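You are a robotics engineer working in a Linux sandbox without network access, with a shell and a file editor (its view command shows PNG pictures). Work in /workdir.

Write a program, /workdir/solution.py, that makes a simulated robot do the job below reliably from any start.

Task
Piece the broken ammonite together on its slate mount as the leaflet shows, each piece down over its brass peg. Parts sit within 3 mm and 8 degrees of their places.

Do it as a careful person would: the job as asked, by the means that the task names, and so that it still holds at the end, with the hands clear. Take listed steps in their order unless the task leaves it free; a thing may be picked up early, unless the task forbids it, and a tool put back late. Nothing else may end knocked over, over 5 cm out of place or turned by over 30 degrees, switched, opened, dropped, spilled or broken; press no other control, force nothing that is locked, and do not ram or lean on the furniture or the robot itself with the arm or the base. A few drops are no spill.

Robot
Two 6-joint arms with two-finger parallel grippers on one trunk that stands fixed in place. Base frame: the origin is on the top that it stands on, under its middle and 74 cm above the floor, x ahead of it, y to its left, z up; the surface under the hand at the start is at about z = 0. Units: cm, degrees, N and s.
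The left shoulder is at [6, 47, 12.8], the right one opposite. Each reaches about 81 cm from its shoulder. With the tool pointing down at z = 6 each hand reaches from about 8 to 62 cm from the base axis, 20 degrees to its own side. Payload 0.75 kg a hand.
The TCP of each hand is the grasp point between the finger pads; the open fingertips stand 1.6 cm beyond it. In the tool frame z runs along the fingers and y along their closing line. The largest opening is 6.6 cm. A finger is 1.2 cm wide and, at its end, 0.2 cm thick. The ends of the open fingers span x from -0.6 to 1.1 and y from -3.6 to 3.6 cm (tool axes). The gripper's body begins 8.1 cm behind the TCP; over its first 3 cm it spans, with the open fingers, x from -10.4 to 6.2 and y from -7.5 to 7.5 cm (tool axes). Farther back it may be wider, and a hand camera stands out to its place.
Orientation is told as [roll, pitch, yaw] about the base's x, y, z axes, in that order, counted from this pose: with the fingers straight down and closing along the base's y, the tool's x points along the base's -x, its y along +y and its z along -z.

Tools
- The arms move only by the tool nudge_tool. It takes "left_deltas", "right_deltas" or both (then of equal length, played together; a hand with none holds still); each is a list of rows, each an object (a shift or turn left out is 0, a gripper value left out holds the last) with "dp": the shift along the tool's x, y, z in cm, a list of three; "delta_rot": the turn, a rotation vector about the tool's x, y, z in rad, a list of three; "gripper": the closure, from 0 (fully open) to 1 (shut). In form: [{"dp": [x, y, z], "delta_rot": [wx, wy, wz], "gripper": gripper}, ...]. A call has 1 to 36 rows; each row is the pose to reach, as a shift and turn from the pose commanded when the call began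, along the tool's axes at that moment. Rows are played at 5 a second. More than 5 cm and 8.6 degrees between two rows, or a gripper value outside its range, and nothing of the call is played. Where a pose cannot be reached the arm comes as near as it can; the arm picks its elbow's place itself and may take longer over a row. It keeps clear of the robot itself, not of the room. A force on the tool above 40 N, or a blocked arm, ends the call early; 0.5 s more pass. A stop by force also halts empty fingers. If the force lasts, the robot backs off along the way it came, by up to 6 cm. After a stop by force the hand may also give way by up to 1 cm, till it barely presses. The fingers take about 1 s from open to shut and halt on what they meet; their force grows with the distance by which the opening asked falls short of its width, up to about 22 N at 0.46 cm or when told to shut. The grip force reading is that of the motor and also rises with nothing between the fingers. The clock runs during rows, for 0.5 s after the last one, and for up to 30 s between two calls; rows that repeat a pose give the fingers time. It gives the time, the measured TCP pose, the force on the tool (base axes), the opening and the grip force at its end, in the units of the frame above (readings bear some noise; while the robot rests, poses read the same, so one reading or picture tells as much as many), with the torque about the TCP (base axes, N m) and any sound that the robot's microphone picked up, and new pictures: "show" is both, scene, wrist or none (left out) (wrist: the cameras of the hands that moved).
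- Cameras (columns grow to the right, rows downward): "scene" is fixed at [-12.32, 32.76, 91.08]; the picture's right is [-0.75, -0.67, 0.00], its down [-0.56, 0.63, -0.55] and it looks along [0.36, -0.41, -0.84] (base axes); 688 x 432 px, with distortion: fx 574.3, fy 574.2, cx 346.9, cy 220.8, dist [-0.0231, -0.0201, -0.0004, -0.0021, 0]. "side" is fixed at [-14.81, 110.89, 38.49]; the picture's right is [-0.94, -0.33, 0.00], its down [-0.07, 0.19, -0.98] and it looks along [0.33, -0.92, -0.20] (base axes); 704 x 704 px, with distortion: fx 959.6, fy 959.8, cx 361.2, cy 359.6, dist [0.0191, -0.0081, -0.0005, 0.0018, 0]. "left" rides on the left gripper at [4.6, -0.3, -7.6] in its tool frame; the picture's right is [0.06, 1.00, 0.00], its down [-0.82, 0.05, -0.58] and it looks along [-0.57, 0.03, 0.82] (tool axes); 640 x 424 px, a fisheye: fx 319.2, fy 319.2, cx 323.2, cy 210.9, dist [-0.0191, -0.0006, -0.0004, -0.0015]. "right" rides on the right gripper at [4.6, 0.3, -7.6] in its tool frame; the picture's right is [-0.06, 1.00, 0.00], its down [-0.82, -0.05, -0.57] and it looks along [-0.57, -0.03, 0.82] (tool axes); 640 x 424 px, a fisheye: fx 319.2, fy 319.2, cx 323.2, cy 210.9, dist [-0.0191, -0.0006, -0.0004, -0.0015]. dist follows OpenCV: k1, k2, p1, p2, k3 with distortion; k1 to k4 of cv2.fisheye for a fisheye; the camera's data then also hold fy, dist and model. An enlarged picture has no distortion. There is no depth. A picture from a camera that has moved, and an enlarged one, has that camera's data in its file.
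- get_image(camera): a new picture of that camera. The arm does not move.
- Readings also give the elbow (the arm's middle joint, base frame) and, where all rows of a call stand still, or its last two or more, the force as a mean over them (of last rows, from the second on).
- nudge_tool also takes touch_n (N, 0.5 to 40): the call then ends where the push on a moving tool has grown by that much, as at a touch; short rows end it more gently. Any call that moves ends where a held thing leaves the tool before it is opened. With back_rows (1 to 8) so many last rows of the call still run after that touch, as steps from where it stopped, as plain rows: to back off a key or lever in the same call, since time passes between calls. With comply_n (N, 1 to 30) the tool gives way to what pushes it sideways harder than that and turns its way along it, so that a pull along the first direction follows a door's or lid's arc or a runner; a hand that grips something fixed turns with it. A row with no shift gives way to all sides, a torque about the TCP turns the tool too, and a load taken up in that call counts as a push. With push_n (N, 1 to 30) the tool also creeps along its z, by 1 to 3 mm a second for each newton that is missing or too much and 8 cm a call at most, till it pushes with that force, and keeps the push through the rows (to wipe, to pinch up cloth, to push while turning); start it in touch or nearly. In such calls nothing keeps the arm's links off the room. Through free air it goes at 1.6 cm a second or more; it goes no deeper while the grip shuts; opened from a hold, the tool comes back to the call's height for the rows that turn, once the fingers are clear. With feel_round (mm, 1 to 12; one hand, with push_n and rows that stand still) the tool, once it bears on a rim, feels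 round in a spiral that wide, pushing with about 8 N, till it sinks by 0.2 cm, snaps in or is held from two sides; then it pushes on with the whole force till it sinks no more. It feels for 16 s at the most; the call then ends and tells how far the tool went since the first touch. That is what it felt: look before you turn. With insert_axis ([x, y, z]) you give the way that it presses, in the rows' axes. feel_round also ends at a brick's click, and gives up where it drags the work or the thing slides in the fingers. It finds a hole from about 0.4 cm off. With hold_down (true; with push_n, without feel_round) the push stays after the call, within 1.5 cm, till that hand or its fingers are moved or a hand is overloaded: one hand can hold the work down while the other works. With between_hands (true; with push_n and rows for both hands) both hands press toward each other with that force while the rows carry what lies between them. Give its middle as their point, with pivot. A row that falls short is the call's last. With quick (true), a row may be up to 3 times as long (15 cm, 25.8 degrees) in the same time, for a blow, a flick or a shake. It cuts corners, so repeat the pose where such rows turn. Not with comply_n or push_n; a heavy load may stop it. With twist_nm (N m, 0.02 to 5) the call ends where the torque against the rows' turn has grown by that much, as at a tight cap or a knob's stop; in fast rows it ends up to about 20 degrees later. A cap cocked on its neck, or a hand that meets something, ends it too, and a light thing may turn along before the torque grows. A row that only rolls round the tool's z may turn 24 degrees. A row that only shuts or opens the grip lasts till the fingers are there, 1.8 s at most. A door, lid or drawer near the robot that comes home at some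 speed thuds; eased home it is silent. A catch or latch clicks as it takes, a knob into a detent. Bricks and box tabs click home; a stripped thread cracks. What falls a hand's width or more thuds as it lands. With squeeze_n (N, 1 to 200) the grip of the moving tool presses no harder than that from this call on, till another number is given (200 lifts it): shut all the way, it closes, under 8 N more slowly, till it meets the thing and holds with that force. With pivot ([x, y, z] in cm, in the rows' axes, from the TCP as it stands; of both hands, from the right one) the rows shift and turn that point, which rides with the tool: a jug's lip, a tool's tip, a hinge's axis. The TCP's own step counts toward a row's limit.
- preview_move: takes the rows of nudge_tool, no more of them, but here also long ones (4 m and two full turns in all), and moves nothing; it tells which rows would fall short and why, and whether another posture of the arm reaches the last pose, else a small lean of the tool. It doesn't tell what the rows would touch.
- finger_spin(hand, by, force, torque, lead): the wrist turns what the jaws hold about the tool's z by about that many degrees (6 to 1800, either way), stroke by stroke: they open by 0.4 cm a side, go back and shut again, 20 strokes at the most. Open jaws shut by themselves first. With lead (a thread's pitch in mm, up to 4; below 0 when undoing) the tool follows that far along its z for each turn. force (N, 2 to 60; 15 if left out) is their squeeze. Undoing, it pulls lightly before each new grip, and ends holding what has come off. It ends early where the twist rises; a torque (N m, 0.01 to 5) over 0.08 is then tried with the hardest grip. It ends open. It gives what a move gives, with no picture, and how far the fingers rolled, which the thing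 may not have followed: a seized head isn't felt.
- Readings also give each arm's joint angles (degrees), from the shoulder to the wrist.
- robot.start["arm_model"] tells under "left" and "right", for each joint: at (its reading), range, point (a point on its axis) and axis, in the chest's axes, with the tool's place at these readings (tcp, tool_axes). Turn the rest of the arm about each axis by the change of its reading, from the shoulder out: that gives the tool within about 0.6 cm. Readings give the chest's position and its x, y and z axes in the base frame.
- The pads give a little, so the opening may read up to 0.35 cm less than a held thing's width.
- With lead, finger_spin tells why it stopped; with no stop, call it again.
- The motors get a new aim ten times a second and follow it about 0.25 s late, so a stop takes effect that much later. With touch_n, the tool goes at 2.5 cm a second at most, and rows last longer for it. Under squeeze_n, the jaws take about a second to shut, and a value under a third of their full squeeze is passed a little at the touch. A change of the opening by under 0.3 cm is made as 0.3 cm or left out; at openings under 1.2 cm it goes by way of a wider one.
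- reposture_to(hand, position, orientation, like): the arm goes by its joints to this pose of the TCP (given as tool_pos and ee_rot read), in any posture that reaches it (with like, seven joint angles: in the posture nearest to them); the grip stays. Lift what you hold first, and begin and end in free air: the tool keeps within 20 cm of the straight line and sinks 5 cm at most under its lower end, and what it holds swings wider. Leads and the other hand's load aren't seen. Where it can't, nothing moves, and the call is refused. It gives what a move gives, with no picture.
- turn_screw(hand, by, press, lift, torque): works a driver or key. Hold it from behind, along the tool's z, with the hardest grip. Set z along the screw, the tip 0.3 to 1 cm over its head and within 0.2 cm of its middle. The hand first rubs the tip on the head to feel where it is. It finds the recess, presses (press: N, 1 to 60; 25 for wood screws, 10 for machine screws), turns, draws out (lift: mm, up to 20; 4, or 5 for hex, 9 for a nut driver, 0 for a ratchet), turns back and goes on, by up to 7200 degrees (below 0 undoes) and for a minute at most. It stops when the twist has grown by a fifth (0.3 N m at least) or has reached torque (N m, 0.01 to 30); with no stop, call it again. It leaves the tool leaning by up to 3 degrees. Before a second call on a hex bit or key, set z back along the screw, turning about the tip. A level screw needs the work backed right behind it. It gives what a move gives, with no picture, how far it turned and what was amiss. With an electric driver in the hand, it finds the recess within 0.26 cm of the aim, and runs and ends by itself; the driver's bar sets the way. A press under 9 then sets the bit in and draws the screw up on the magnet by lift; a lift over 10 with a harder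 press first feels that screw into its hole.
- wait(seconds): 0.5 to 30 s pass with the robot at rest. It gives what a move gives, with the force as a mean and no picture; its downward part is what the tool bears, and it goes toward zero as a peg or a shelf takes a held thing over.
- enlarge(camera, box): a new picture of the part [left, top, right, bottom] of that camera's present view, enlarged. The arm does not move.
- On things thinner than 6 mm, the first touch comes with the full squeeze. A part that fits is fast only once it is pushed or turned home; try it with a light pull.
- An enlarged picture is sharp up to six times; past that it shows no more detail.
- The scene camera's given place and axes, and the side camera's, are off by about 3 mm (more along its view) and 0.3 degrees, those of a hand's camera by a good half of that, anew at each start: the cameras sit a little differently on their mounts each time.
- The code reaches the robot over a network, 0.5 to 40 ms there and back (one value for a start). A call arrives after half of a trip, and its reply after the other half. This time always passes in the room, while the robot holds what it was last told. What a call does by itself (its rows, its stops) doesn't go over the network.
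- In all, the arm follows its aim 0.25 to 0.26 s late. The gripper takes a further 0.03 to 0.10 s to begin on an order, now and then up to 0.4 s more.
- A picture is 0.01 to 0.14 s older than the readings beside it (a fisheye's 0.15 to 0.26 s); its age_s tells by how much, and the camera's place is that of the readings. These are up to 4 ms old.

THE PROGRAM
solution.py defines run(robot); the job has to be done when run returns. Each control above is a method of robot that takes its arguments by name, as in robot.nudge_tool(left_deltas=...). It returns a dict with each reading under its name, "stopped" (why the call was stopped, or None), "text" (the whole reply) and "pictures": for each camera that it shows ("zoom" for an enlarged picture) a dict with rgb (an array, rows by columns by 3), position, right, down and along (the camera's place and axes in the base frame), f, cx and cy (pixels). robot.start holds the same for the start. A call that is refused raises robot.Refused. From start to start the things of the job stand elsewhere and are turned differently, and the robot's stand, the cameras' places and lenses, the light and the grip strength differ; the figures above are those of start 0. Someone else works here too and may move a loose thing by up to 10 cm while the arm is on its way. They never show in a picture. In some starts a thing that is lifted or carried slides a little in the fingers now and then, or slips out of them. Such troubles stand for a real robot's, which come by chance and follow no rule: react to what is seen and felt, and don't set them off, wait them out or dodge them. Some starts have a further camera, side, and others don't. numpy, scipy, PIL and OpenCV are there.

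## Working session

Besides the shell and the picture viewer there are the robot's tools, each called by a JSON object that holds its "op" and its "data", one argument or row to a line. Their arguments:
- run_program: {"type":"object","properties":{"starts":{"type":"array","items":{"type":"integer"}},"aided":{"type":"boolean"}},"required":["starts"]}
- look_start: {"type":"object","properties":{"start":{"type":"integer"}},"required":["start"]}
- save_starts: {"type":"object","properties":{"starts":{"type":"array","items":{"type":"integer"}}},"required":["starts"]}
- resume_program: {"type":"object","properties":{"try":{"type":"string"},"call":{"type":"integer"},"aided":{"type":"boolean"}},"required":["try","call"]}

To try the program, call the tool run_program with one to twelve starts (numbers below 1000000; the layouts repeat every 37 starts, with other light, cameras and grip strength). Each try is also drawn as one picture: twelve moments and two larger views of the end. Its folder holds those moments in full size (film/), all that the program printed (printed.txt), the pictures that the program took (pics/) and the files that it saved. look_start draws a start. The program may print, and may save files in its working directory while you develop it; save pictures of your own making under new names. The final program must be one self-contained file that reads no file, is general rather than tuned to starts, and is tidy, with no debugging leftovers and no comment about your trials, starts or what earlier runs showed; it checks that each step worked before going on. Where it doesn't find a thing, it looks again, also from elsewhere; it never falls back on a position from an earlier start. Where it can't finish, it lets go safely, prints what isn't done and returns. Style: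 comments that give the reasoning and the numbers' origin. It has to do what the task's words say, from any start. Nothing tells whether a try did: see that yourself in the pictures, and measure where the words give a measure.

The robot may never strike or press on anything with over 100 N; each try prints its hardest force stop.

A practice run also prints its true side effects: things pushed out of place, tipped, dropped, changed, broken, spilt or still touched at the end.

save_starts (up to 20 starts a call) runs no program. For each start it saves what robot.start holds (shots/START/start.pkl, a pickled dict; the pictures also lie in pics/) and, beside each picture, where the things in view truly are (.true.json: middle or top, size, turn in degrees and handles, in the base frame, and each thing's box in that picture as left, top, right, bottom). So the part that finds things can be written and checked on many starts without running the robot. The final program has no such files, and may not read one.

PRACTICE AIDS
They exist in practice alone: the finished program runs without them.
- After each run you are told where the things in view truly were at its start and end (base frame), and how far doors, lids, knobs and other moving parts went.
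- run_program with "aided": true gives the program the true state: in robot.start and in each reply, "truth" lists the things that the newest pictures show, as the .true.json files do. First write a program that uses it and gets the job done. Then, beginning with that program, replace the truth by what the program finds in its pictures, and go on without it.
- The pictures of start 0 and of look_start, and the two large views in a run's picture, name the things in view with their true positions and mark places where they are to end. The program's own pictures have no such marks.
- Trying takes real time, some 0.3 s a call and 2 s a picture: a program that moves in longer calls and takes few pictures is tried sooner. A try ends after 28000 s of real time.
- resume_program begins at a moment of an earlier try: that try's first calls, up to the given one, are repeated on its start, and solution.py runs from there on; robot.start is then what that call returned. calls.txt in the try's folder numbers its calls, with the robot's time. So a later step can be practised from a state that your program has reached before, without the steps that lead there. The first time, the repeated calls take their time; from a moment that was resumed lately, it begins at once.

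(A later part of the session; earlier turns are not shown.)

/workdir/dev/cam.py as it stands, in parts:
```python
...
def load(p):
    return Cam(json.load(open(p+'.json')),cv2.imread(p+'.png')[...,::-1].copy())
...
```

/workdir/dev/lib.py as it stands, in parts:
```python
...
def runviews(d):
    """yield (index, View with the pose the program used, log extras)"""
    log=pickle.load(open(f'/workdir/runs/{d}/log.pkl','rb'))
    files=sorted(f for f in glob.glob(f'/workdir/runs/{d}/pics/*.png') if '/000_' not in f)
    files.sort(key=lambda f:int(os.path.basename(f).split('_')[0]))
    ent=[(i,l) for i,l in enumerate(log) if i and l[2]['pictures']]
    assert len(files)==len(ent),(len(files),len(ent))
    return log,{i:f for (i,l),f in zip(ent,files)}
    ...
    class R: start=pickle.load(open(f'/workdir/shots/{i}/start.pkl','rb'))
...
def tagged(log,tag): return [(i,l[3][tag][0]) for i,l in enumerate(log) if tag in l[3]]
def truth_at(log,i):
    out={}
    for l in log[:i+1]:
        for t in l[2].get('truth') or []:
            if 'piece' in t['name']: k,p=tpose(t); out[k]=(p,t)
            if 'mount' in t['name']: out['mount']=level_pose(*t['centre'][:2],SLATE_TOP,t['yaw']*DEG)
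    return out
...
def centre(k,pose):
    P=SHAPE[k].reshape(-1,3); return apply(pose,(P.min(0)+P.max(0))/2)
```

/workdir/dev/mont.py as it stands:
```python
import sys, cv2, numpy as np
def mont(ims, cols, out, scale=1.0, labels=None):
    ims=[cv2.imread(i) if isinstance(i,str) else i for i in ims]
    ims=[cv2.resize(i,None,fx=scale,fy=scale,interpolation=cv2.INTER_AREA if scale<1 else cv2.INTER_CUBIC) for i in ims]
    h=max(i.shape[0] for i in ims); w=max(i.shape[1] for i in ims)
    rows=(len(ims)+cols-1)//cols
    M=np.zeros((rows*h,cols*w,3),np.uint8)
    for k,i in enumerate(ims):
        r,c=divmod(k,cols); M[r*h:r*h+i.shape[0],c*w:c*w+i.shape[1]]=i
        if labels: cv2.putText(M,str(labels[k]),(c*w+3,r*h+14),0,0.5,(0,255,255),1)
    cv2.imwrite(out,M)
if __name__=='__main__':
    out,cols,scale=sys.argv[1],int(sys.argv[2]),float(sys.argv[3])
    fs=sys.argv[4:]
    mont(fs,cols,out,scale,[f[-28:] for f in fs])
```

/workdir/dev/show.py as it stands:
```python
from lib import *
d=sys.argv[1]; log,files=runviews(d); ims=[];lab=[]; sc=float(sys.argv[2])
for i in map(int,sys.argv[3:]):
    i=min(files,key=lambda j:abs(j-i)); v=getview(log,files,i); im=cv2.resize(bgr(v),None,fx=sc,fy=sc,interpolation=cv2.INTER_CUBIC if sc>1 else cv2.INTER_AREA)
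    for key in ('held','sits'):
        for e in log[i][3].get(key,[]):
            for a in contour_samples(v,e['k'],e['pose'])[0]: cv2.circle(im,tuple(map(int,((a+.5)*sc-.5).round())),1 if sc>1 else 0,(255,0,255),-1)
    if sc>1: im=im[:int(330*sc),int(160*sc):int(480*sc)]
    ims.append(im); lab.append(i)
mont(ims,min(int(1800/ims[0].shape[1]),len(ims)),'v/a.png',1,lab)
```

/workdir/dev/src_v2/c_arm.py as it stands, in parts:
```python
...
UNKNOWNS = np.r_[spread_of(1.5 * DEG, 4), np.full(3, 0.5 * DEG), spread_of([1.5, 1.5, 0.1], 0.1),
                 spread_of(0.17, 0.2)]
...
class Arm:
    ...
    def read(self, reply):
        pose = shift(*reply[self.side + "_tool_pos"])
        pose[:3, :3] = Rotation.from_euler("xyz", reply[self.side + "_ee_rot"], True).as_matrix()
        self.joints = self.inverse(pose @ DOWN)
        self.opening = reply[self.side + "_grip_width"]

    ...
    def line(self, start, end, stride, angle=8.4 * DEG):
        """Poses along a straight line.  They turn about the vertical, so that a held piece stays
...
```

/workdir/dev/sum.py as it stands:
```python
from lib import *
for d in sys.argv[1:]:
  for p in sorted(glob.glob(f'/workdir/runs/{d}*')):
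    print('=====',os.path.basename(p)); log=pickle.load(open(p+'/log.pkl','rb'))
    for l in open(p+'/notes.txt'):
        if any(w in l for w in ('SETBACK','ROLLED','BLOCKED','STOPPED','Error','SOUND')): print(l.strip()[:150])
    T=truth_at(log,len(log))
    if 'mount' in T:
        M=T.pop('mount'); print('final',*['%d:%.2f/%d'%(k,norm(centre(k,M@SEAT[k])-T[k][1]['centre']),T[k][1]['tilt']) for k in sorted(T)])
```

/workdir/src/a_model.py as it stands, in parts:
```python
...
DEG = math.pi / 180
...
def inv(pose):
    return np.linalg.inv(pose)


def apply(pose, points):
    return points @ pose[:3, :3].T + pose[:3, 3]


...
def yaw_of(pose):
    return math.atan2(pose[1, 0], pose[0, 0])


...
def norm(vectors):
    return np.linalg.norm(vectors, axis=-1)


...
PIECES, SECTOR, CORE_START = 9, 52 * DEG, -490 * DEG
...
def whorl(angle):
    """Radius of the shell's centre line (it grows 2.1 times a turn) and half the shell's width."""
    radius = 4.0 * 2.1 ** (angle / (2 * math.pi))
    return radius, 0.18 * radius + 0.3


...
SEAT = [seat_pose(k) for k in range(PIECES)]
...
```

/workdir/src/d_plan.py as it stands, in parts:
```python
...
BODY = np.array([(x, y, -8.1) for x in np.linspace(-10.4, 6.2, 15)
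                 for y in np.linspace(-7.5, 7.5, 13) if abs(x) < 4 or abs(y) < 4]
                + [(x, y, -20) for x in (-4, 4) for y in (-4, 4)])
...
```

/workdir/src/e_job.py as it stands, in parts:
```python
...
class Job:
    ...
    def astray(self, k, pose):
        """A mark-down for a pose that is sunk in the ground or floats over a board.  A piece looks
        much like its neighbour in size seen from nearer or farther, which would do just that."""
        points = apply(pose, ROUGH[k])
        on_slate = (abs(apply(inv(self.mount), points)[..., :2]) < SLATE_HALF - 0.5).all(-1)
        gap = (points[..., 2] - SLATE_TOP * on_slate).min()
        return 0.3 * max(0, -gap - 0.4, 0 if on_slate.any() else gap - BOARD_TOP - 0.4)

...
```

```bash
cd /workdir; cp src/*.py dev/src_v2/; cd dev; python sum.py 012 | cut -c1-130; grep -v survey ../runs/012_start127/notes.txt | grep -A42 "PLAN 6" | head -60 | cut -c1-150
```

```text
===== 012_start119
[147] BLOCKED
[156] BLOCKED
[165] BLOCKED
[173] BLOCKED
[182] BLOCKED
[190] BLOCKED
[197] BLOCKED
[198] SETBACK piece 4 it does not go down over its peg
[226] STOPPED stopped in row 7 (left hand): the held thing left the tool; the commanded pose is now the measured one
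[226] SETBACK piece 4 the left arm was stopped: stopped in row 7 (left hand): the held thing left the tool; the commanded pose is 
final 0:0.05/0 1:0.10/0 2:0.08/0 3:0.06/0 4:0.26/0 5:0.20/0 6:0.08/0 7:0.09/0 8:0.07/0
===== 012_start120
[94] BLOCKED
[102] BLOCKED
[110] BLOCKED
[119] BLOCKED
final 0:0.12/0 1:0.05/0 2:0.15/0 3:0.18/0 4:0.16/0 5:0.25/0 6:0.17/0 7:0.08/0 8:0.12/0
===== 012_start121
[106] BLOCKED
[165] SETBACK piece 2 it does not seem to sit in its outline
final 0:0.11/0 1:0.08/0 2:0.08/0 3:0.17/0 4:0.12/0 5:0.08/0 6:0.10/0 7:0.06/0 8:0.11/0
===== 012_start122
[94] BLOCKED
[154] BLOCKED
final 0:0.04/0 1:0.05/0 2:0.07/0 3:0.10/0 4:0.11/0 5:0.13/0 6:0.04/0 7:0.06/0 8:0.05/0
===== 012_start123
[121] BLOCKED
[129] BLOCKED
final 0:0.18/0 1:0.05/0 2:0.17/0 3:0.14/0 4:0.19/0 5:0.10/0 6:0.22/0 7:0.13/0 8:0.12/0
===== 012_start124
[139] BLOCKED
[148] BLOCKED
[156] BLOCKED
[164] BLOCKED
[239] BLOCKED
final 0:0.13/0 1:0.21/0 2:0.20/0 3:0.13/0 4:0.14/0 5:0.12/0 6:0.12/0 7:0.13/0 8:0.09/0
===== 012_start125
[263] BLOCKED
[271] BLOCKED
[280] BLOCKED
[312] BLOCKED
final 0:0.12/0 1:0.07/0 2:0.17/0 3:0.20/0 4:0.16/0 5:0.22/0 6:0.14/0 7:0.09/0 8:0.05/0
===== 012_start126
[195] BLOCKED
final 0:0.12/0 1:0.13/0 2:0.03/0 3:0.14/0 4:0.10/0 5:0.08/0 6:0.07/0 7:0.05/0 8:0.14/0
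===== 012_start127
[204] STOPPED stopped in row 5 (right hand): the held thing left the tool; the commanded pose is now the measured one
[204] SETBACK piece 6 the right arm was stopped: stopped in row 5 (right hand): the held thing left the tool; the commanded pose i
[250] STOPPED stopped in row 5 (left hand): the held thing left the tool; the commanded pose is now the measured one
[250] SETBACK piece 7 the left arm was stopped: stopped in row 5 (left hand): the held thing left the tool; the commanded pose is 
[317] STOPPED stopped in row 6 (left hand): the force on the tool passed its limit at 40 N (the readings are from after the stop);
[317] SETBACK piece 7 the left arm was stopped: stopped in row 6 (left hand): the force on the tool passed its limit at 40 N (the 
[585] SETBACK piece 7 its pose is not the same from one look to the next
[772] SETBACK piece 7 it is nowhere to be seen
[780] SETBACK piece 7 it is nowhere to be seen
[788] SETBACK piece 7 it is nowhere to be seen
[796] SETBACK piece 7 it is nowhere to be seen
[804] SETBACK piece 7 it is nowhere to be seen
final 0:0.12/0 1:0.08/0 2:0.09/0 3:0.08/0 4:0.19/0 5:0.17/0 6:24.31/90 7:45.56/0 8:23.19/8
===== 012_start128
[261] STOPPED stopped in row 5 (left hand): the held thing left the tool; the commanded pose is now the measured one
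[261] SETBACK piece 8 the left arm was stopped: stopped in row 5 (left hand): the held thing left the tool; the commanded pose is 
final 0:0.17/0 1:0.15/0 2:0.07/0 3:0.10/0 4:0.16/0 5:0.25/0 6:0.17/0 7:0.10/0 8:0.10/0
===== 012_start129
[75] SETBACK piece 1 it does not seem to sit in its outline
[237] BLOCKED
final 0:0.04/0 1:0.07/0 2:0.07/0 3:0.05/0 4:0.11/0 5:0.05/0 6:0.07/0 7:0.09/0 8:0.15/0
===== 012_start130
[190] BLOCKED
final 0:0.12/0 1:0.07/0 2:0.07/0 3:0.18/0 4:0.16/0 5:0.17/0 6:0.17/0 7:0.08/0 8:0.10/0
[237] PLAN 6 left lean 11.03 opening 5.49 seat
[242] sight 6 0.97 [36.45 19.48  0.91] tilt 0.33 roll -0.16 moved 0.25
[245] at grasp [-0.1   0.12 -0.07] 5.46
[247] in hand 3.50 [-0.02 -0.11 -0.01  0.5   0.18 -0.15] 0.96 0.96
[249] in hand 3.50 [-0.    0.    0.    0.08  0.06 -0.08] 0.97 0.97
[250] STOPPED stopped in row 5 (left hand): the held thing left the tool; the commanded pose is now the measured one
[250] SETBACK piece 7 the left arm was stopped: stopped in row 5 (left hand): the held thing left the tool; the commanded pose is now the measured one
[258] sight 6 0.96 [35.37 21.05  2.69] tilt 98.32 roll 98.37 moved 10.74
[258] PLAN 6 left lean 8.33 opening 5.49 [39.91  2.21  2.53] tilt 39.00
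[262] sight 6 0.96 [35.37 21.02  2.69] tilt 96.70 roll 96.75 moved 0.14
[265] at grasp [-0.19 -0.5  -0.59] 5.42
[267] in hand 3.25 [-0.12 -0.11 -0.1  -2.98  2.41 -0.21] 0.53 0.94
[272] in hand 3.22 [ 0.02  0.06  0.01  0.85 -0.47  0.64] 0.89 0.89
[276] laid [  -6.36    5.67    1.34   -6.1  -102.01 -108.52] 4.11
[281] PLAN 6 left lean 12.00 opening 5.49 seat
[286] sight 6 0.33 [44.03  7.39 -1.42] tilt 45.81 roll -45.48 moved 7.27
[292] sight 6 0.87 [50.33 -7.27  3.28] tilt 177.79 roll -178.92 moved 22.19
[292] PLAN 6 right lean 8.09 opening 5.49 [42.4  -8.42  5.  ] tilt 180.00
[297] sight 6 0.94 [50.21 -7.04  3.39] tilt 173.04 roll 174.07 moved 0.49
[300] at grasp [-0.03 -0.19  0.26] 5.49
[302] in hand 3.50 [-0.   -0.04 -0.04 -0.42  0.33 -1.93] 0.59 0.78
[305] in hand 3.46 [ 0.07 -0.05  0.17 -2.6   1.75  0.52] 0.60 0.81
[307] laid [ 0.11 -0.02 -0.1   0.02 -0.07 -0.22] 0.10
[311] PLAN 6 left lean 42.07 opening 5.49 [41.06 -7.8   5.06] tilt 90.00
[316] sight 6 0.33 [42.02 -8.75  4.98] tilt 177.64 roll -179.62 moved 0.64
[317] STOPPED stopped in row 6 (left hand): the force on the tool passed its limit at 40 N (the readings are from after the stop); the commanded pose 
[317] SETBACK piece 7 the left arm was stopped: stopped in row 6 (left hand): the force on the tool passed its limit at 40 N (the readings are from af
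[325] sight 6 0.91 [ 44.57 -13.82   4.92] tilt 177.26 roll -178.03 moved 6.66
[325] PLAN 6 left lean 51.63 opening 5.49 [41.38  3.02  5.06] tilt 90.00
[329] sight 6 0.94 [ 44.49 -13.82   4.86] tilt 177.91 roll -179.80 moved 0.12
[332] at grasp [ 0.19 -0.15  0.03] 5.49
[334] in hand 3.46 [-0.17 -0.44  0.04 -5.48  1.3  -5.33] 0.17 0.66
[338] in hand 3.46 [ 0.04 -0.02 -0.03 -0.42 -0.28 -0.07] 0.73 0.73
[340] laid [-0.43 -1.16 -0.49  1.6   0.07  0.27] 0.12
[344] PLAN 6 right lean 49.95 opening 5.49 [42.4  -8.42  1.6 ] tilt 0.00
[349] sight 6 0.79 [44.23  5.1   3.48] tilt 89.64 roll -89.16 moved 2.26
[355] sight 6 0.84 [44.13  5.34  3.46] tilt 89.39 roll -88.61 moved 2.49
[405] PLAN 6 right lean 49.95 opening 5.49 [42.4  -8.42  1.6 ] tilt 0.00
[409] sight 6 0.83 [44.2   5.08  3.52] tilt 90.01 roll -90.03 moved 2.24
[415] sight 6 0.87 [44.12  5.35  3.49] tilt 89.55 roll -88.98 moved 2.48
[465] PLAN 6 right lean 49.95 opening 5.49 [42.4  -8.42  1.6 ] tilt 0.00
[469] sight 6 0.81 [44.25  5.17  3.47] tilt 90.56 roll -91.30 moved 2.41
[475] sight 6 0.90 [44.11  5.33  3.55] tilt 89.70 roll -89.32 moved 2.42
[525] PLAN 6 right lean 49.95 opening 5.49 [42.4  -8.42  1.6 ] tilt 0.00
[529] sight 6 0.83 [44.22  5.11  3.53] tilt 90.52 roll -91.23 moved 2.30
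[535] sight 6 0.90 [44.12  5.34  3.53] tilt 89.51 roll -88.89 moved 2.43
[585] SETBACK piece 7 its pose is not the same from one look to the next
[593] sight 6 0.89 [44.12  5.3   3.57] tilt 89.24 roll -88.27 moved 2.38
[643] PLAN 6 right lean 49.95 opening 5.49 [42.4  -8.42  1.6 ] tilt 0.00
[647] sight 6 0.84 [44.24  5.1   3.52] tilt 90.31 roll -90.72 moved 2.29
[653] sight 6 0.88 [44.13  5.34  3.52] tilt 89.67 roll -89.26 moved 2.46
[701] PLAN 6 left lean 39.76 opening 5.49 [41.51  1.54  5.  ] tilt 180.00
[706] sight 6 0.95 [44.15  5.27  3.6 ] tilt 89.60 roll -89.07 moved 9.36
[712] sight 6 0.95 [44.26  5.21  3.57] tilt 90.91 roll -92.06 moved 9.30
[762] PLAN 6 left lean 39.76 opening 5.49 [41.51  1.54  5.  ] tilt 180.00
[766] sight 6 0.88 [44.2   5.25  3.61] tilt 89.74 roll -89.40 moved 9.35
[772] sight 6 0.92 [44.24  5.22  3.57] tilt 90.83 roll -91.88 moved 9.31
[772] SETBACK piece 7 it is nowhere to be seen
[780] sight 6 0.94 [44.25  5.22  3.57] tilt 90.91 roll -92.07 moved 9.30
[780] SETBACK piece 7 it is nowhere to be seen
```

```bash
cd /workdir/dev; cat > t19.py <<'E'
from lib import *
d=sys.argv[1]; s=sys.argv[2]
log=pickle.load(open(f'/workdir/runs/{d}/log.pkl','rb'))
for i in range(int(sys.argv[3]),int(sys.argv[4])):
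    n,kw,r,e=log[i]
    rows=kw.get(s+'_deltas') or []
    if n=='get_image': continue
    print(i,len(rows),r.get('time_s'),r.get(s+'_tool_pos'),r.get(s+'_ee_rot'),r.get(s+'_grip_width'),r.get(s+'_wrist_force'),r.get(s+'_joint angles'))
    t=[l for l in r['text'].split('\n') if not l.startswith(('left_','right_','time','chest','truth'))]
    if len(sys.argv)>5: print('     ',str(t)[:400])
E
python t19.py 012_start127 left 266 282 v;  python t19.py 012_start127 left 311 320 v
```

```text
266 3 499.4 [34.14, 22.79, 3.36] [-5.7, -0.7, -21.1] 3.25 [1.9, -0.1, 12.5] [37.9, 11.9, 0.0, 114.2, 6.7, 51.8, 12.6]
      ["left joints allow a turn about the tool's z of: [180.0, -160.0]"]
268 5 501.1 [34.17, 22.74, 4.73] [-5.6, -0.4, -21.1] 3.25 [0.1, 0.5, -6.5] [37.9, 10.7, 0.0, 112.8, 6.4, 54.6, 13.1]
      ["left joints allow a turn about the tool's z of: [180.0, -160.0]"]
269 36 508.9 [38.12, 3.38, 9.12] [23.9, 3.3, 156.3] 3.25 [-6.7, 5.5, -2.6] [46.2, 31.4, 0.0, 74.0, 23.2, 64.0, -166.7]
      ["left joints allow a turn about the tool's z of: [0.0, -340.0]"]
270 36 516.7 [34.04, 9.5, 9.46] [40.0, 2.9, -4.1] 3.22 [-1.5, 3.0, -4.8] [61.0, 53.3, 0.0, 39.1, -22.0, 121.9, 49.9]
      ["left joints allow a turn about the tool's z of: [220.0, -120.0]"]
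271 28 518.0 [32.53, 10.81, 8.87] [40.5, 2.2, 17.3] 3.22 [8.0, -12.3, -2.0] [57.4, 52.9, 0.0, 41.2, -10.1, 125.4, 70.9]
      ['left hand out of reach, approached as far as the arm can: row 4 (row 4: joint 5 at its end (1 is at the shoulder); short by 0.3 cm and 7.0 degrees)', "left joints allow a turn about the tool's z of: [240.0, -100.0]"]
273 36 525.5 [33.31, 8.8, 9.45] [40.7, 0.5, 0.9] 3.22 [-6.9, 13.0, -3.6] [61.6, 56.1, 0.0, 33.9, -21.2, 125.6, 55.4]
      ['left hand out of reach, approached as far as the arm can: row 35 (row 35: joint 5 at its end (1 is at the shoulder); short by 0.5 cm and 7.0 degrees)', "left joints allow a turn about the tool's z of: [230.0, -110.0]"]
274 4 526.5 [33.18, 8.88, 9.22] [40.7, 0.5, 2.5] 3.22 [-3.4, 4.7, -1.8] [61.4, 56.1, 0.0, 34.2, -20.2, 125.7, 57.2]
      ['left hand out of reach, approached as far as the arm can: row 1 (row 1: joint 5 at its end (1 is at the shoulder); short by 0.4 cm and 6.0 degrees)', "left joints allow a turn about the tool's z of: [230.0, -110.0]"]
275 36 534.6 [36.04, 8.1, 8.69] [43.6, -3.6, -59.8] 3.22 [-0.1, 1.7, -4.8] [68.6, 31.8, 0.0, 81.8, -45.1, 76.5, 25.3]
      ["left joints allow a turn about the tool's z of: [200.0, -150.0]"]
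276 14 537.9 [33.21, 8.77, 8.34] [40.3, 0.1, 2.2] 3.22 [-6.4, 12.0, -2.9] [61.5, 56.1, 0.0, 35.8, -20.0, 123.7, 57.9]
      ["left joints allow a turn about the tool's z of: [230.0, -110.0]"]
277 22 542.9 [40.1, 6.75, 11.59] [44.2, 0.1, -148.8] 3.22 [-2.6, 2.0, -3.9] [46.6, 13.7, 0.0, 105.5, 26.4, 19.1, -124.1]
      ["left joints allow a turn about the tool's z of: [50.0, -300.0]"]
278 3 544.2 [40.2, 6.73, 11.67] [44.4, 0.1, -148.6] 4.62 [-0.7, 2.1, -1.6] [46.6, 13.7, 0.0, 105.5, 26.3, 18.9, -123.8]
      ["left joints allow a turn about the tool's z of: [50.0, -300.0]"]
279 31 545.7 [38.56, 6.08, 13.81] [45.8, 5.7, 178.6] 4.62 [-4.8, 2.6, -1.5] [40.1, 15.8, 0.0, 98.6, 50.6, 41.9, -175.6]
      ['left hand out of reach, approached as far as the arm can: row 5 (row 5: joint 6 at its end (1 is at the shoulder); short by 0.2 cm and 4.0 degrees)', "left joints allow a turn about the tool's z of: [0.0, -350.0]"]
280 18 546.4 [38.42, 5.82, 14.15] [44.9, 5.8, 175.7] 4.62 [-5.2, 4.4, -0.7] [40.1, 16.6, 0.0, 96.2, 48.6, 45.0, -175.4]
      ['left hand out of reach, approached as far as the arm can: row 1 (row 1: joint 6 at its end (1 is at the shoulder); short by 0.2 cm and 4.0 degrees)', "left joints allow a turn about the tool's z of: [0.0, -350.0]"]
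281 3 547.7 [38.44, 5.84, 14.11] [44.7, 5.9, 175.5] 6.61 [-3.4, 3.0, -0.6] [40.1, 16.6, 0.0, 96.1, 48.4, 45.0, -175.4]
      ["left joints allow a turn about the tool's z of: [0.0, -350.0]"]
311 0 624.8 [33.29, 42.32, 18.81] [3.7, 3.4, -6.5] 6.61 [1.5, -1.0, -0.2] [12.1, -12.5, 0.0, 111.5, -3.3, 84.8, 5.8]
      ["right joints allow a turn about the tool's z of: [40.0, -300.0]"]
312 0 630.2 [33.25, 42.33, 18.83] [3.7, 3.3, -6.5] 6.61 [1.9, 0.0, -0.6] [12.1, -12.5, 0.0, 111.5, -3.3, 84.8, 5.8]
      ["right joints allow a turn about the tool's z of: [170.0, -170.0]"]
313 29 636.6 [34.7, -6.18, 4.7] [-4.2, 40.0, 82.9] 6.61 [5.7, -8.2, -1.4] [54.4, 36.7, 0.0, 79.8, 40.2, 36.3, 111.5]
      ["left joints allow a turn about the tool's z of: [280.0, -60.0]"]
315 7 638.5 [36.61, -8.19, 3.74] [-5.0, 38.5, 80.6] 6.61 [-15.7, 9.0, 7.4] [54.1, 43.3, 0.0, 68.7, 35.4, 41.1, 114.8]
      ["left joints allow a turn about the tool's z of: [290.0, -60.0]"]
317 21 646.9 [36.7, -11.64, 3.59] [-4.9, 37.0, 77.9] 6.61 [5.8, -9.0, 4.9] [55.9, 51.5, 0.0, 52.7, 29.8, 49.0, 120.9]
      ["left joints allow a turn about the tool's z of: [290.0, -50.0]", 'stops so far: 1, the hardest at 40 N', 'stopped in row 6 (left hand): the force on the tool passed its limit at 40 N (the readings are from after the stop); the commanded pose is now the measured one']
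318 8 649.0 [36.54, -11.22, 13.54] [-7.2, 39.3, 78.0] 6.61 [-0.2, 0.4, -3.5] [55.9, 43.1, 0.0, 50.2, 26.4, 55.2, 127.4]
      ["left joints allow a turn about the tool's z of: [300.0, -40.0]", 'stops so far: 1, the hardest at 40 N']
319 3 650.1 [36.55, -11.21, 13.66] [-7.3, 39.3, 77.9] 6.61 [0.3, -0.7, -2.9] [55.9, 43.1, 0.0, 50.1, 26.4, 55.3, 127.4]
      ["left joints allow a turn about the tool's z of: [300.0, -40.0]", 'stops so far: 1, the hardest at 40 N']
```

```bash
cd /workdir/dev; python show.py 012_start127 0.9 297 305 314 316 321 325; python - <<'E'
from lib import *
log,files=runviews('012_start127')
for i in (305,314,316,321):
    e=log[i][3]['view'][0]; T=e['tool']; B=apply(T,BODY); print(i,T[:3,3],T[:3,2],T[:3,0],B[B[:,2].argmin()]); print('   ',[(t['name'][:7],t.get('centre'),t.get('yaw'),t.get('tilt')) for t in log[i][2]['truth']])
print(e['errors']/UNKNOWNS)
for r in log[317][1]['left_deltas'][:8]: print(np.array(r['dp']),np.array(r['delta_rot'])/DEG)
E
```

```text
305 [42.48 -8.84  9.04] [-0.   0.1 -1. ] [-0.05  0.99  0.1 ] [ 39.28 -20.13  16.12]
    [('slate m', [32.1, -6.6, 1.8], 6.0, 0), ('ammonit', [47.9, -37.4, 2.7], -8.0, 8), ('ammonit', [36.4, 27.3, 2.7], -16.0, 0), ('ammonit', [41.6, -7.7, 8.2], -91.0, 174), ('ammonit', [24.0, -3.0, 3.2], 67.0, 0), ('ammonit', [28.5, 0.5, 3.0], 16.0, 0), ('ammonit', [33.5, -0.8, 2.9], -36.0, 0), ('ammonit', [35.3, -5.0, 2.8], -87.0, 0), ('ammonit', [33.3, -8.6, 2.7], -140.0, 0), ('ammonit', [29.7, -9.3, 2.6], 168.0, 0), ('ammonit', [62.0, -3.6, 13.3], -90.0, 0), ('fossil ', [33.5, -33.5, 0.4], -90.0, 0), ('fossil ', [33.2, 20.7, 0.4], -88.0, 0)]
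314 [36.31 -6.54  5.19] [-0.02 -0.66 -0.75] [-0.01 -0.75  0.66] [40.35  6.53  4.4 ]
    [('slate m', [32.2, -6.8, 1.8], 6.0, 0), ('ammonit', [47.9, -37.4, 2.7], -8.0, 8), ('ammonit', [36.4, 27.3, 2.7], -16.0, 0), ('ammonit', [41.3, -7.8, 3.2], -90.0, 178), ('ammonit', [24.0, -3.2, 3.2], 67.0, 0), ('ammonit', [28.5, 0.2, 3.0], 12.0, 0), ('ammonit', [33.6, -1.1, 2.9], -33.0, 0), ('ammonit', [35.4, -5.3, 2.8], -87.0, 0), ('ammonit', [33.4, -8.9, 2.7], -140.0, 0), ('ammonit', [29.7, -9.6, 2.6], 168.0, 0), ('duster', [29.7, -59.6, 2.3], None, None), ('ammonit', [62.0, -3.6, 13.3], -90.0, 0), ('fossil ', [33.5, -33.5, 0.4], -90.0, 0), ('fossil ', [33.2, 20.7, 0.4], -88.0, 0)]
316 [38.16 -8.62  4.26] [-0.03 -0.64 -0.77] [-0.05 -0.77  0.64] [35.15  4.75  3.78]
    [('slate m', [32.6, -8.0, 1.8], 7.0, 0), ('ammonit', [47.9, -37.4, 2.7], -8.0, 8), ('ammonit', [36.4, 27.3, 2.7], -16.0, 0), ('ammonit', [43.0, -9.1, 3.2], -101.0, 172), ('ammonit', [24.4, -4.4, 3.2], 68.0, 0), ('ammonit', [28.8, -1.0, 3.0], 13.0, 0), ('ammonit', [33.9, -2.2, 2.9], -33.0, 0), ('ammonit', [35.7, -6.4, 2.8], -86.0, 0), ('ammonit', [33.9, -10.1, 2.7], -139.0, 0), ('ammonit', [30.2, -10.8, 2.6], 164.0, 0), ('ammonit', [62.0, -3.6, 13.3], -90.0, 0), ('duster', [29.7, -59.6, 2.3], None, None), ('fossil ', [33.5, -33.5, 0.4], -90.0, 0), ('fossil ', [33.2, 20.7, 0.4], -88.0, 0)]
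321 [37.82 -2.55 18.5 ] [ 0.14 -0.2  -0.97] [-0.59 -0.81  0.08] [32.6   5.9  24.33]
    [('slate m', [33.4, -10.9, 1.8], 2.0, 0), ('ammonit', [48.0, -37.5, 2.7], -7.0, 8), ('ammonit', [36.4, 27.3, 2.7], -16.0, 0), ('ammonit', [43.9, -12.9, 3.2], -104.0, 178), ('ammonit', [25.5, -6.8, 3.2], 64.0, 0), ('ammonit', [30.2, -3.6, 3.0], 9.0, 0), ('ammonit', [35.2, -5.2, 2.9], -37.0, 0), ('ammonit', [36.7, -9.5, 2.8], -90.0, 0), ('ammonit', [34.5, -13.1, 2.7], -141.0, 0), ('ammonit', [30.8, -13.5, 2.6], 160.0, 0), ('duster', [29.7, -59.6, 2.3], None, None), ('fossil ', [33.5, -34.1, 0.4], -88.0, 0), ('ammonit', [62.0, -3.6, 13.3], -90.0, 0), ('fossil ', [33.2, 20.7, 0.4], -88.0, 0)]
[-0.46 -0.55  0.29 -0.35 -0.04 -1.01  0.31  0.16  0.02  1.61  0.04  0.09 -0.81  1.95 -0.12  0.14  0.08 -0.9  -0.41  0.42  0.22]
[1.55 1.78 2.27] [-2.06 -0.    2.06]
[3.11 3.56 4.53] [-4.1  -0.01  4.14]
[4.57 3.39 2.73] [-4.02 -0.02  4.07]
[3.02 4.88 5.11] [-6.13 -2.07  4.  ]
[1.47 6.37 7.5 ] [-8.22 -4.14  3.95]
[1.5  6.27 7.47] [ -8.14 -10.55   4.34]
[1.55 6.17 7.45] [ -8.04 -16.96   4.69]
[1.55 6.17 7.45] [ -8.04 -16.96   4.69]
```

View /workdir/dev/v/a.png

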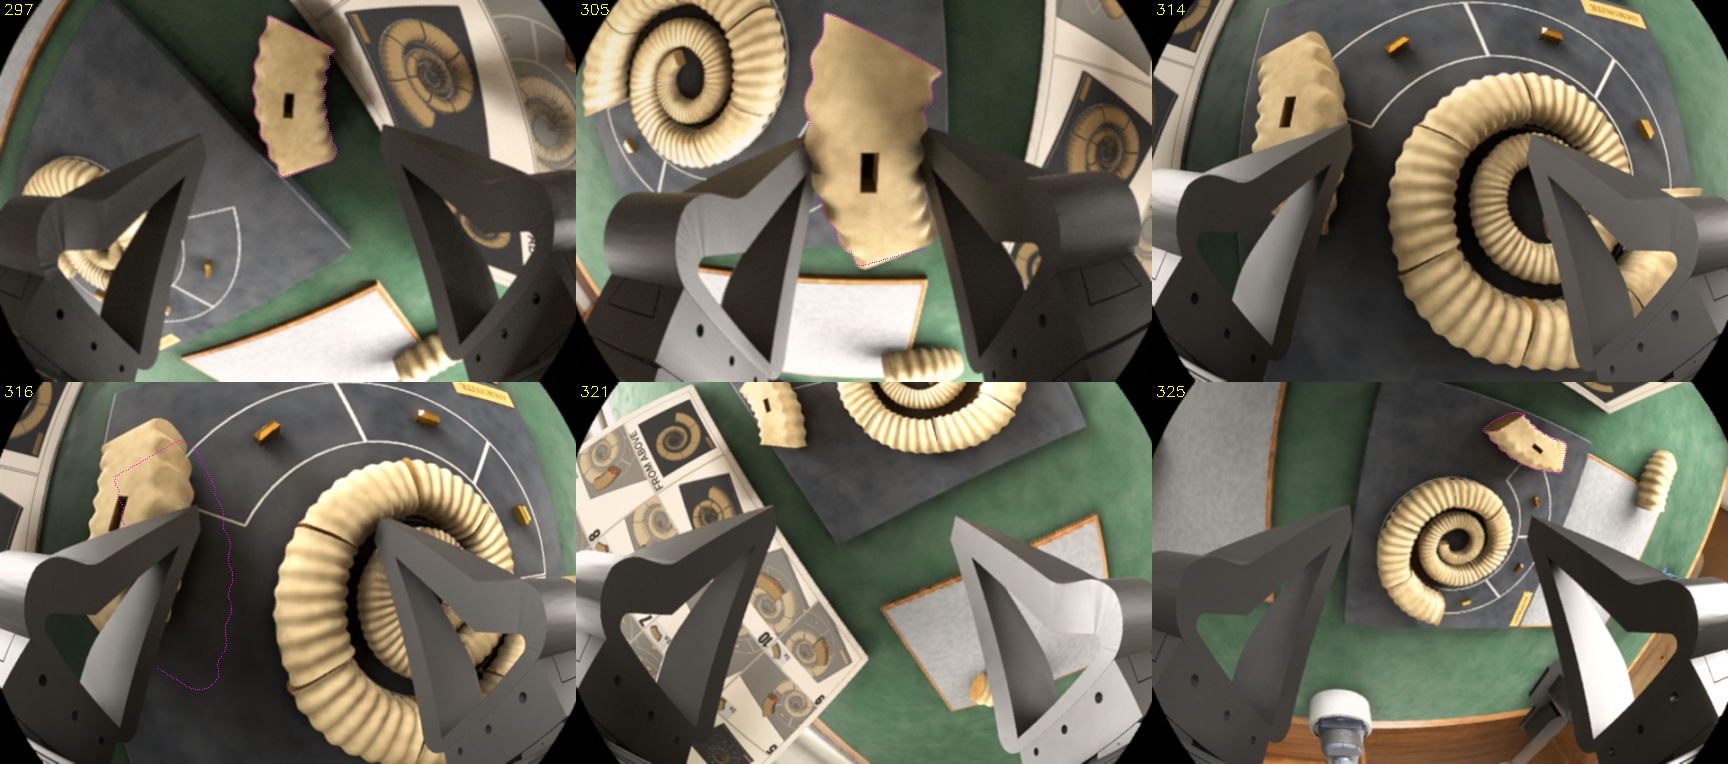

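```bash
cd /workdir/dev
grep -l "out of reach" ../runs/01[12]*/log.pkl; cat > t22.py <<'E'
from lib import *
import re
runs=sorted(os.path.basename(p) for a in sys.argv[1:] for p in glob.glob(f'../runs/{a}*'))
F=collections.defaultdict(list); R=[]
def rel(T,k):
    S=T['mount']@SEAT[k]; t=T[k][1]
    return np.r_[apply(inv(S),np.array(t['centre']))-centre(k,np.eye(4)),((t['yaw']+180-yaw_of(S)/DEG)+180)%360-180,t['tilt']]
for d in runs:
    log=pickle.load(open(f'../runs/{d}/log.pkl','rb')); L=open(f'../runs/{d}/notes.txt').read().split('\n')
    TF=truth_at(log,len(log))
    for k in range(9):
        r=rel(TF,k)
        if norm(r[:2])<1: F[k].append(r)
    for n,l in enumerate(L):
        m=re.match(r'\[(\d+)\] PLAN (\d) (\w+) lean ([\d.]+)',l)
        if m: k=int(m[2]); side=m[3]; lean=float(m[4]); c=0
        m=re.match(r'\[(\d+)\] down \[(.*)\]',l)
        if m:
            i=int(m[1]); b=np.array(m[2].split(),float); T=truth_at(log,i+1); bl='BLOCKED' in L[n+2]
            R.append((d[4:],k,side,lean,c,b,rel(T,k),rel(TF,k),bl,L[n+1])); c+=1
for k in range(9): print(k,np.mean(F[k],0),np.std(F[k],0))
for d,k,side,lean,c,b,t,f,bl,l in R:
    if bl or c: print(d,k,side[0],round(lean),c,'believed',b[[0,1,2,5]],'true-final',(t-f),'BLOCKED' if bl else 'ok',l[-10:])
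E
python t22.py 012
```

```text
../runs/012_start127/log.pkl
0 [-0.02 -0.09 -0.03  0.08  0.  ] [0.04 0.05 0.   1.71 0.  ]
1 [-0.07 -0.03 -0.01  0.83  0.  ] [0.05 0.05 0.   1.77 0.  ]
2 [-0.08  0.04 -0.01  0.83  0.  ] [0.06 0.04 0.   0.69 0.  ]
3 [-0.02  0.11 -0.01  0.5   0.  ] [0.05 0.05 0.   1.04 0.  ]
4 [ 0.09  0.1  -0.03  0.17  0.  ] [0.08 0.02 0.   1.21 0.  ]
5 [ 0.13  0.02  0.04 -0.    0.  ] [0.08 0.05 0.   0.91 0.  ]
6 [ 0.11 -0.01 -0.   -0.    0.  ] [0.06 0.05 0.   0.74 0.  ]
7 [-0.   -0.01  0.04  0.27  0.  ] [0.06 0.06 0.   0.62 0.  ]
8 [-0.02  0.06 -0.04  0.18  0.  ] [0.05 0.05 0.   0.57 0.  ]
start119 3 l 1 0 believed [ 0.01 -0.08  0.18  0.08] true-final [0.17 0.11 0.2  0.   4.  ] BLOCKED  0.65 0.96
start119 3 l 1 1 believed [ 0.44 -0.15  0.58  0.05] true-final [ 0.58  0.02  0.7   1.   12.  ] BLOCKED  0.44 0.93
start119 3 l 1 2 believed [ 0.56 -0.12  0.64  0.29] true-final [ 0.8   0.05  0.7   1.   10.  ] BLOCKED  0.21 0.93
start119 3 l 1 3 believed [ 0.45 -0.59  0.89  0.11] true-final [ 0.63 -0.42  0.9   1.    1.  ] BLOCKED  0.83 0.91
start119 3 l 1 4 believed [ 0.03 -0.16  0.72  0.02] true-final [0.22 0.03 0.7  1.   1.  ] BLOCKED  0.66 0.91
start119 3 l 1 5 believed [ 0.55 -0.14  0.89 -0.75] true-final [0.8  0.05 0.9  0.   2.  ] BLOCKED  0.97 0.97
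start119 3 l 1 6 believed [ 0.7  -0.44  0.87 -0.54] true-final [ 0.88 -0.26  0.9   0.    1.  ] BLOCKED  0.86 0.95
start120 1 l 13 0 believed [ 0.25 -0.05  0.59  0.15] true-final [ 0.22 -0.03  0.7  -1.    6.  ] BLOCKED  0.64 0.90
start120 1 l 13 1 believed [ 0.19 -0.04  0.53  0.1 ] true-final [ 0.08 -0.06  0.6   0.    5.  ] BLOCKED  0.65 0.96
start120 1 l 13 2 believed [ 0.65  0.01  0.89 -0.06] true-final [0.64 0.05 0.9  0.   0.  ] BLOCKED  0.86 1.00
start120 1 l 13 3 believed [ 0.17 -0.08  0.71  0.37] true-final [ 0.17 -0.11  0.7   0.    3.  ] BLOCKED  0.76 0.96
start120 1 l 13 4 believed [-0.    0.05  0.01  0.2 ] true-final [0. 0. 0. 0. 0.] ok  0.98 0.98
start121 0 r 0 0 believed [-0.04 -0.14  0.77  0.71] true-final [ 0.03 -0.1   0.9   1.    7.  ] BLOCKED  0.63 0.91
start121 0 r 0 1 believed [ 0.02  0.05  0.05 -0.34] true-final [0.1  0.03 0.1  1.   2.  ] ok  0.92 0.92
start122 1 l 1 0 believed [0.01 0.02 0.27 0.12] true-final [-0.08  0.06  0.3   0.    1.  ] BLOCKED  0.85 0.85
start122 1 l 1 1 believed [ 0.02 -0.04  0.03  0.15] true-final [0. 0. 0. 0. 1.] ok  0.87 0.94
start122 3 l 22 0 believed [-0.04 -0.14  0.75 -0.2 ] true-final [-0.01 -0.14  0.8   0.    2.  ] BLOCKED  0.94 0.94
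start122 3 l 22 1 believed [ 0.06 -0.04  0.1   0.11] true-final [0.  0.  0.1 1.  2. ] ok  0.92 0.92
start123 1 l 27 0 believed [ 0.26 -0.01  0.75 -0.22] true-final [0.14 0.02 0.8  3.   4.  ] BLOCKED  0.57 0.98
start123 1 l 27 1 believed [ 0.11  0.07  0.73 -0.03] true-final [0.06 0.08 0.8  2.   2.  ] BLOCKED  0.96 0.96
start123 1 l 27 2 believed [ 0.09  0.08 -0.01 -0.04] true-final [-0.08  0.06  0.1   2.    3.  ] ok  0.94 0.94
start124 2 r 2 0 believed [ 0.03 -0.12  0.77  0.12] true-final [ 0.3 -0.1  0.7 -1.   1. ] BLOCKED  0.93 0.93
start124 2 r 2 1 believed [-0.   -0.07  0.7  -0.08] true-final [ 0.1  0.   0.7 -1.   1. ] BLOCKED  0.94 0.94
start124 2 r 2 2 believed [ 0.35 -0.23  0.91 -0.13] true-final [ 0.5 -0.2  0.9 -1.   1. ] BLOCKED  0.93 0.93
start124 2 r 2 3 believed [ 0.28 -0.36  0.91 -0.37] true-final [ 0.4 -0.3  0.9 -1.   1. ] BLOCKED  0.94 0.94
start124 2 r 2 4 believed [-0.08 -0.    0.03  0.1 ] true-final [ 0.1  0.   0.  -1.   0. ] ok  0.89 0.89
start124 4 r 0 0 believed [-0.17 -0.19  0.78 -0.13] true-final [-0.02 -0.1   0.8  -2.    1.  ] BLOCKED  0.61 0.95
start124 4 r 0 1 believed [-0.02 -0.04  0.08 -0.19] true-final [0. 0. 0. 0. 0.] ok  0.93 0.93
start125 7 l 0 0 believed [0.03 0.07 0.68 0.2 ] true-final [ 0.17  0.15  0.6  -1.    3.  ] BLOCKED  0.77 0.93
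start125 7 l 0 1 believed [ 0.04  0.14  0.58 -0.1 ] true-final [ 0.15  0.24  0.6  -1.    4.  ] BLOCKED  0.76 0.94
start125 7 l 0 2 believed [ 0.34 -0.02  0.83  0.68] true-final [0.49 0.12 0.8  1.   4.  ] BLOCKED  0.49 0.82
start125 7 l 0 3 believed [-0.14 -0.08  0.08 -0.11] true-final [ 0.1   0.02  0.   -1.    0.  ] ok  0.94 0.94
start125 8 r 1 0 believed [-0.15  0.34  0.74  0.07] true-final [-0.11  0.34  0.9   0.    1.  ] BLOCKED  0.83 0.91
start125 8 r 1 1 believed [ 0.   -0.04  0.02  0.36] true-final [0.  0.  0.1 0.  1. ] ok  0.88 0.88
start126 4 r 4 0 believed [-0.1  -0.15  0.76  0.4 ] true-final [-0.11 -0.09  0.8  -1.    1.  ] BLOCKED  0.69 0.96
start126 4 r 4 1 believed [ 0.09  0.05  0.04 -0.09] true-final [0.01 0.1  0.   0.   0.  ] ok  0.96 0.96
start129 5 l 12 0 believed [-0.03  0.24  0.87  0.22] true-final [0.08 0.27 0.9  0.   3.  ] BLOCKED  0.99 0.99
start129 5 l 12 1 believed [-0.07 -0.06  0.02  0.1 ] true-final [0. 0. 0. 0. 2.] ok  0.98 0.98
start130 4 r 0 0 believed [ 0.02 -0.03  0.69 -0.04] true-final [ 0.1  -0.02  0.7   0.    1.  ] BLOCKED  0.93 0.93
start130 4 r 0 1 believed [-0.01  0.04  0.05 -0.11] true-final [0. 0. 0. 0. 0.] ok  0.92 0.92
```

```bash
cd /workdir/dev; cat > t23.py <<'E'
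from lib import *
import re
runs=sorted(os.path.basename(p) for a in sys.argv[1:] for p in glob.glob(f'../runs/{a}*'))
logs={d:pickle.load(open(f'../runs/{d}/log.pkl','rb')) for d in runs}
def rel(T,k):
    S=T['mount']@SEAT[k]; t=T[k][1]
    return apply(inv(S),np.array(t['centre']))-centre(k,np.eye(4))
A=[];b=[]
for d,log in logs.items():
    TF=truth_at(log,len(log))
    for k in range(9):
        r=rel(TF,k)
        if norm(r[:2])<1: A.append(np.c_[SEAT[k][:2,:2].T,np.eye(2)*whorl((k+.5)*SECTOR)[0]/6]); b.append(r[:2])
A=np.vstack(A); b=np.concatenate(b); x=np.linalg.lstsq(A,b,rcond=None)[0]; res=(b-A@x).reshape(-1,2)
print('pole offset, tangential/radial at r=6',x.round(3).tolist(),'res std',res.std(0),'max',norm(res).max())
R=[]
for d,log in logs.items():
    L=open(f'../runs/{d}/notes.txt').read().split('\n'); S=tagged(log,'sits'); row=[]
    for n,l in enumerate(L):
        m=re.match(r'\[(\d+)\] PLAN (\d) (\w+) lean ([\d.]+)',l)
        if m: k=int(m[2]); side=m[3]; first=True
        if ' over [' in l and first:
            first=False; i=int(re.match(r'\[(\d+)\]',L[n-1])[1]); e=log[i][3]['held'][0]; j,s=[(j,s) for j,s in S if j>i][0]
            bel=apply(inv(s['seat']),centre(k,e['pose']))-centre(k,np.eye(4)); tr=rel(truth_at(log,i),k); tr[:2]-=SEAT[k][:2,:2].T@x[:2]
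            tool=inv(e['pose'])@log[i][3]['view'][0]['tool']
            dn=[np.array(re.match(r'\[(\d+)\] down \[(.*)\]',q)[2].split(),float) for q in L if ' down [' in q and i<int(re.match(r'\[(\d+)\]',q)[1])<j][-1]
            R.append(np.r_[k,side=='left',np.sign(tool[0,0]),tr-bel,dn[:3],(inv(s['seat'])@s['pose'])[:3,3]]); row.append('%d%s%s%s'%(k,side[0],'+-'[int(tool[0,0]<0)],(tr-bel)[:2]))
    print(d[4:],*row)
R=np.array(R)
for name,sel in [('all',R[:,0]>-1),('left',R[:,1]==1),('right',R[:,1]==0),('cam thick',R[:,2]>0),('cam thin',R[:,2]<0)]+[(k,R[:,0]==k) for k in range(9)]:
    print(name,sel.sum(),R[sel,3:].mean(0),R[sel,3:].std(0))
E
python t23.py 012
```

```text
pole offset, tangential/radial at r=6 [-0.044, -0.08, 0.025, 0.037] res std [0.06 0.05] max 0.1637465832880457
start119 0l-[0.04 0.08] 1l-[0.01 0.06] 2r-[0.1  0.04] 3l-[0.15 0.09] 3l-[0.16 0.03] 4r+[0.04 0.1 ] 5r-[0.08 0.03] 6l+[0.12 0.07] 7l-[0.21 0.08] 8r-[0.22 0.1 ]
start120 0l-[0.03 0.02] 1l-[ 0.06 -0.01] 2r-[0.07 0.06] 3r-[ 0.09 -0.06] 4r-[ 0.17 -0.02] 5r-[0.06 0.07] 6l-[0.18 0.06] 7l+[0.09 0.09] 8r+[0.16 0.1 ]
start121 0r-[0.02 0.04] 1r-[0.08 0.04] 2r-[0.04 0.05] 3l-[-0.05  0.01] 4r-[-0.04 -0.  ] 5r-[-0.09  0.06] 6l-[0.01 0.02] 7r-[0.05 0.11] 8r-[0.11 0.09]
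start122 0l-[0.02 0.02] 1l-[0.01 0.05] 2r-[0.12 0.03] 3l+[-0.07  0.02] 4r-[ 0.05 -0.01] 5l+[-0.03  0.08] 6l-[0.09 0.06] 7l+[-0.05  0.08] 8r-[0.15 0.11]
start123 0l+[ 0.08 -0.07] 1l-[ 0.04 -0.  ] 2r-[-0.01  0.08] 3r-[0.02 0.03] 4r+[0.08 0.06] 5r-[0.1  0.07] 6l-[ 0.06 -0.05] 7l+[0.05 0.04] 8r+[0.06 0.13]
start124 0l+[-0.03  0.11] 1r-[0.05 0.11] 2r-[0.1  0.01] 3l+[-0.04  0.06] 4r+[-0.07  0.07] 5r+[-0.02  0.11] 6l-[0.12 0.02] 7r-[0.   0.07] 8r-[0.02 0.11]
start125 0l+[-0.03  0.04] 1l-[0.1  0.02] 2r-[0.04 0.06] 3r-[-0.05  0.01] 4r-[0.05 0.08] 5r-[0.04 0.1 ] 6l-[0.11 0.01] 7l-[0.2  0.14] 8r+[0.04 0.12]
start126 0l-[-0.01  0.04] 1r-[0.01 0.03] 2r-[0.06 0.06] 3l+[-0.03  0.07] 4r+[-0.01 -0.03] 5r+[-0.01  0.01] 6l-[0.03 0.03] 7l+[0.12 0.13] 8r-[0.13 0.13]
start127 0l+[-0.05  0.07] 1r-[-0.01  0.11] 2r-[0.09 0.08] 3l+[0. 0.] 4r-[0.04 0.08] 5r+[-0.08  0.04]
start128 0l-[0.1  0.01] 1l-[0.03 0.01] 2r-[0.09 0.05] 3r-[0.02 0.04] 4r+[-0.01  0.07] 5r+[0.09 0.08] 6l-[0.14 0.01] 7l-[0.09 0.04] 8r-[0.15 0.11]
start129 0l-[ 0.01 -0.01] 1l-[0.02 0.03] 2r-[0.12 0.05] 3l-[0.01 0.12] 4r-[0.12 0.04] 5l-[0.04 0.06] 6l-[-0.01 -0.  ] 7l-[0.02 0.01] 8r-[0.12 0.09]
start130 0l-[0.01 0.05] 1l-[0.07 0.05] 2r-[0.16 0.04] 3r-[0.07 0.06] 4r-[0.13 0.04] 5r-[ 0.08 -0.03] 6l-[0.04 0.05] 7l-[-0.    0.08] 8r-[0.09 0.16]
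all 106 [ 0.05  0.05 -0.06 -0.01 -0.    0.06 -0.01 -0.    0.11] [0.07 0.04 0.05 0.06 0.05 0.05 0.04 0.04 0.05]
left 49 [ 0.05  0.04 -0.04  0.   -0.    0.04 -0.    0.    0.09] [0.07 0.04 0.06 0.06 0.05 0.05 0.04 0.04 0.06]
right 57 [ 0.06  0.06 -0.07 -0.01 -0.01  0.07 -0.01 -0.    0.12] [0.06 0.04 0.05 0.05 0.05 0.05 0.04 0.04 0.04]
cam thick 26 [ 0.02  0.06 -0.06  0.02 -0.01  0.07  0.02 -0.01  0.12] [0.07 0.05 0.06 0.06 0.05 0.06 0.03 0.05 0.05]
cam thin 80 [ 0.07  0.05 -0.06 -0.02 -0.    0.05 -0.02  0.    0.1 ] [0.06 0.04 0.05 0.05 0.05 0.05 0.04 0.04 0.05]
0 12 [ 0.02  0.03  0.02  0.01 -0.01 -0.01 -0.01 -0.02  0.04] [0.04 0.04 0.04 0.06 0.04 0.04 0.05 0.04 0.03]
1 12 [ 0.04  0.04 -0.01  0.01  0.    0.03  0.    0.01  0.05] [0.03 0.04 0.02 0.04 0.04 0.03 0.04 0.02 0.04]
2 12 [ 0.08  0.05 -0.03 -0.03 -0.02  0.04 -0.03 -0.01  0.09] [0.04 0.02 0.03 0.03 0.04 0.03 0.03 0.03 0.03]
3 13 [ 0.02  0.04 -0.06  0.03 -0.01  0.05  0.01  0.    0.11] [0.07 0.04 0.03 0.04 0.05 0.04 0.03 0.05 0.05]
4 12 [ 0.04  0.04 -0.09  0.    0.    0.08  0.   -0.01  0.14] [0.07 0.04 0.04 0.06 0.04 0.04 0.06 0.03 0.04]
5 12 [ 0.02  0.06 -0.05 -0.01 -0.03  0.07 -0.01 -0.02  0.12] [0.06 0.04 0.04 0.06 0.04 0.06 0.03 0.04 0.04]
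6 11 [ 0.08  0.03 -0.08 -0.01  0.03  0.07 -0.    0.02  0.13] [0.06 0.03 0.04 0.05 0.03 0.05 0.04 0.05 0.03]
7 11 [ 0.07  0.08 -0.12 -0.03 -0.    0.1  -0.02  0.    0.15] [0.08 0.04 0.03 0.08 0.06 0.02 0.06 0.05 0.05]
8 11 [ 0.11  0.11 -0.1  -0.03  0.    0.08 -0.01  0.01  0.13] [0.06 0.02 0.04 0.05 0.05 0.05 0.04 0.04 0.03]
```

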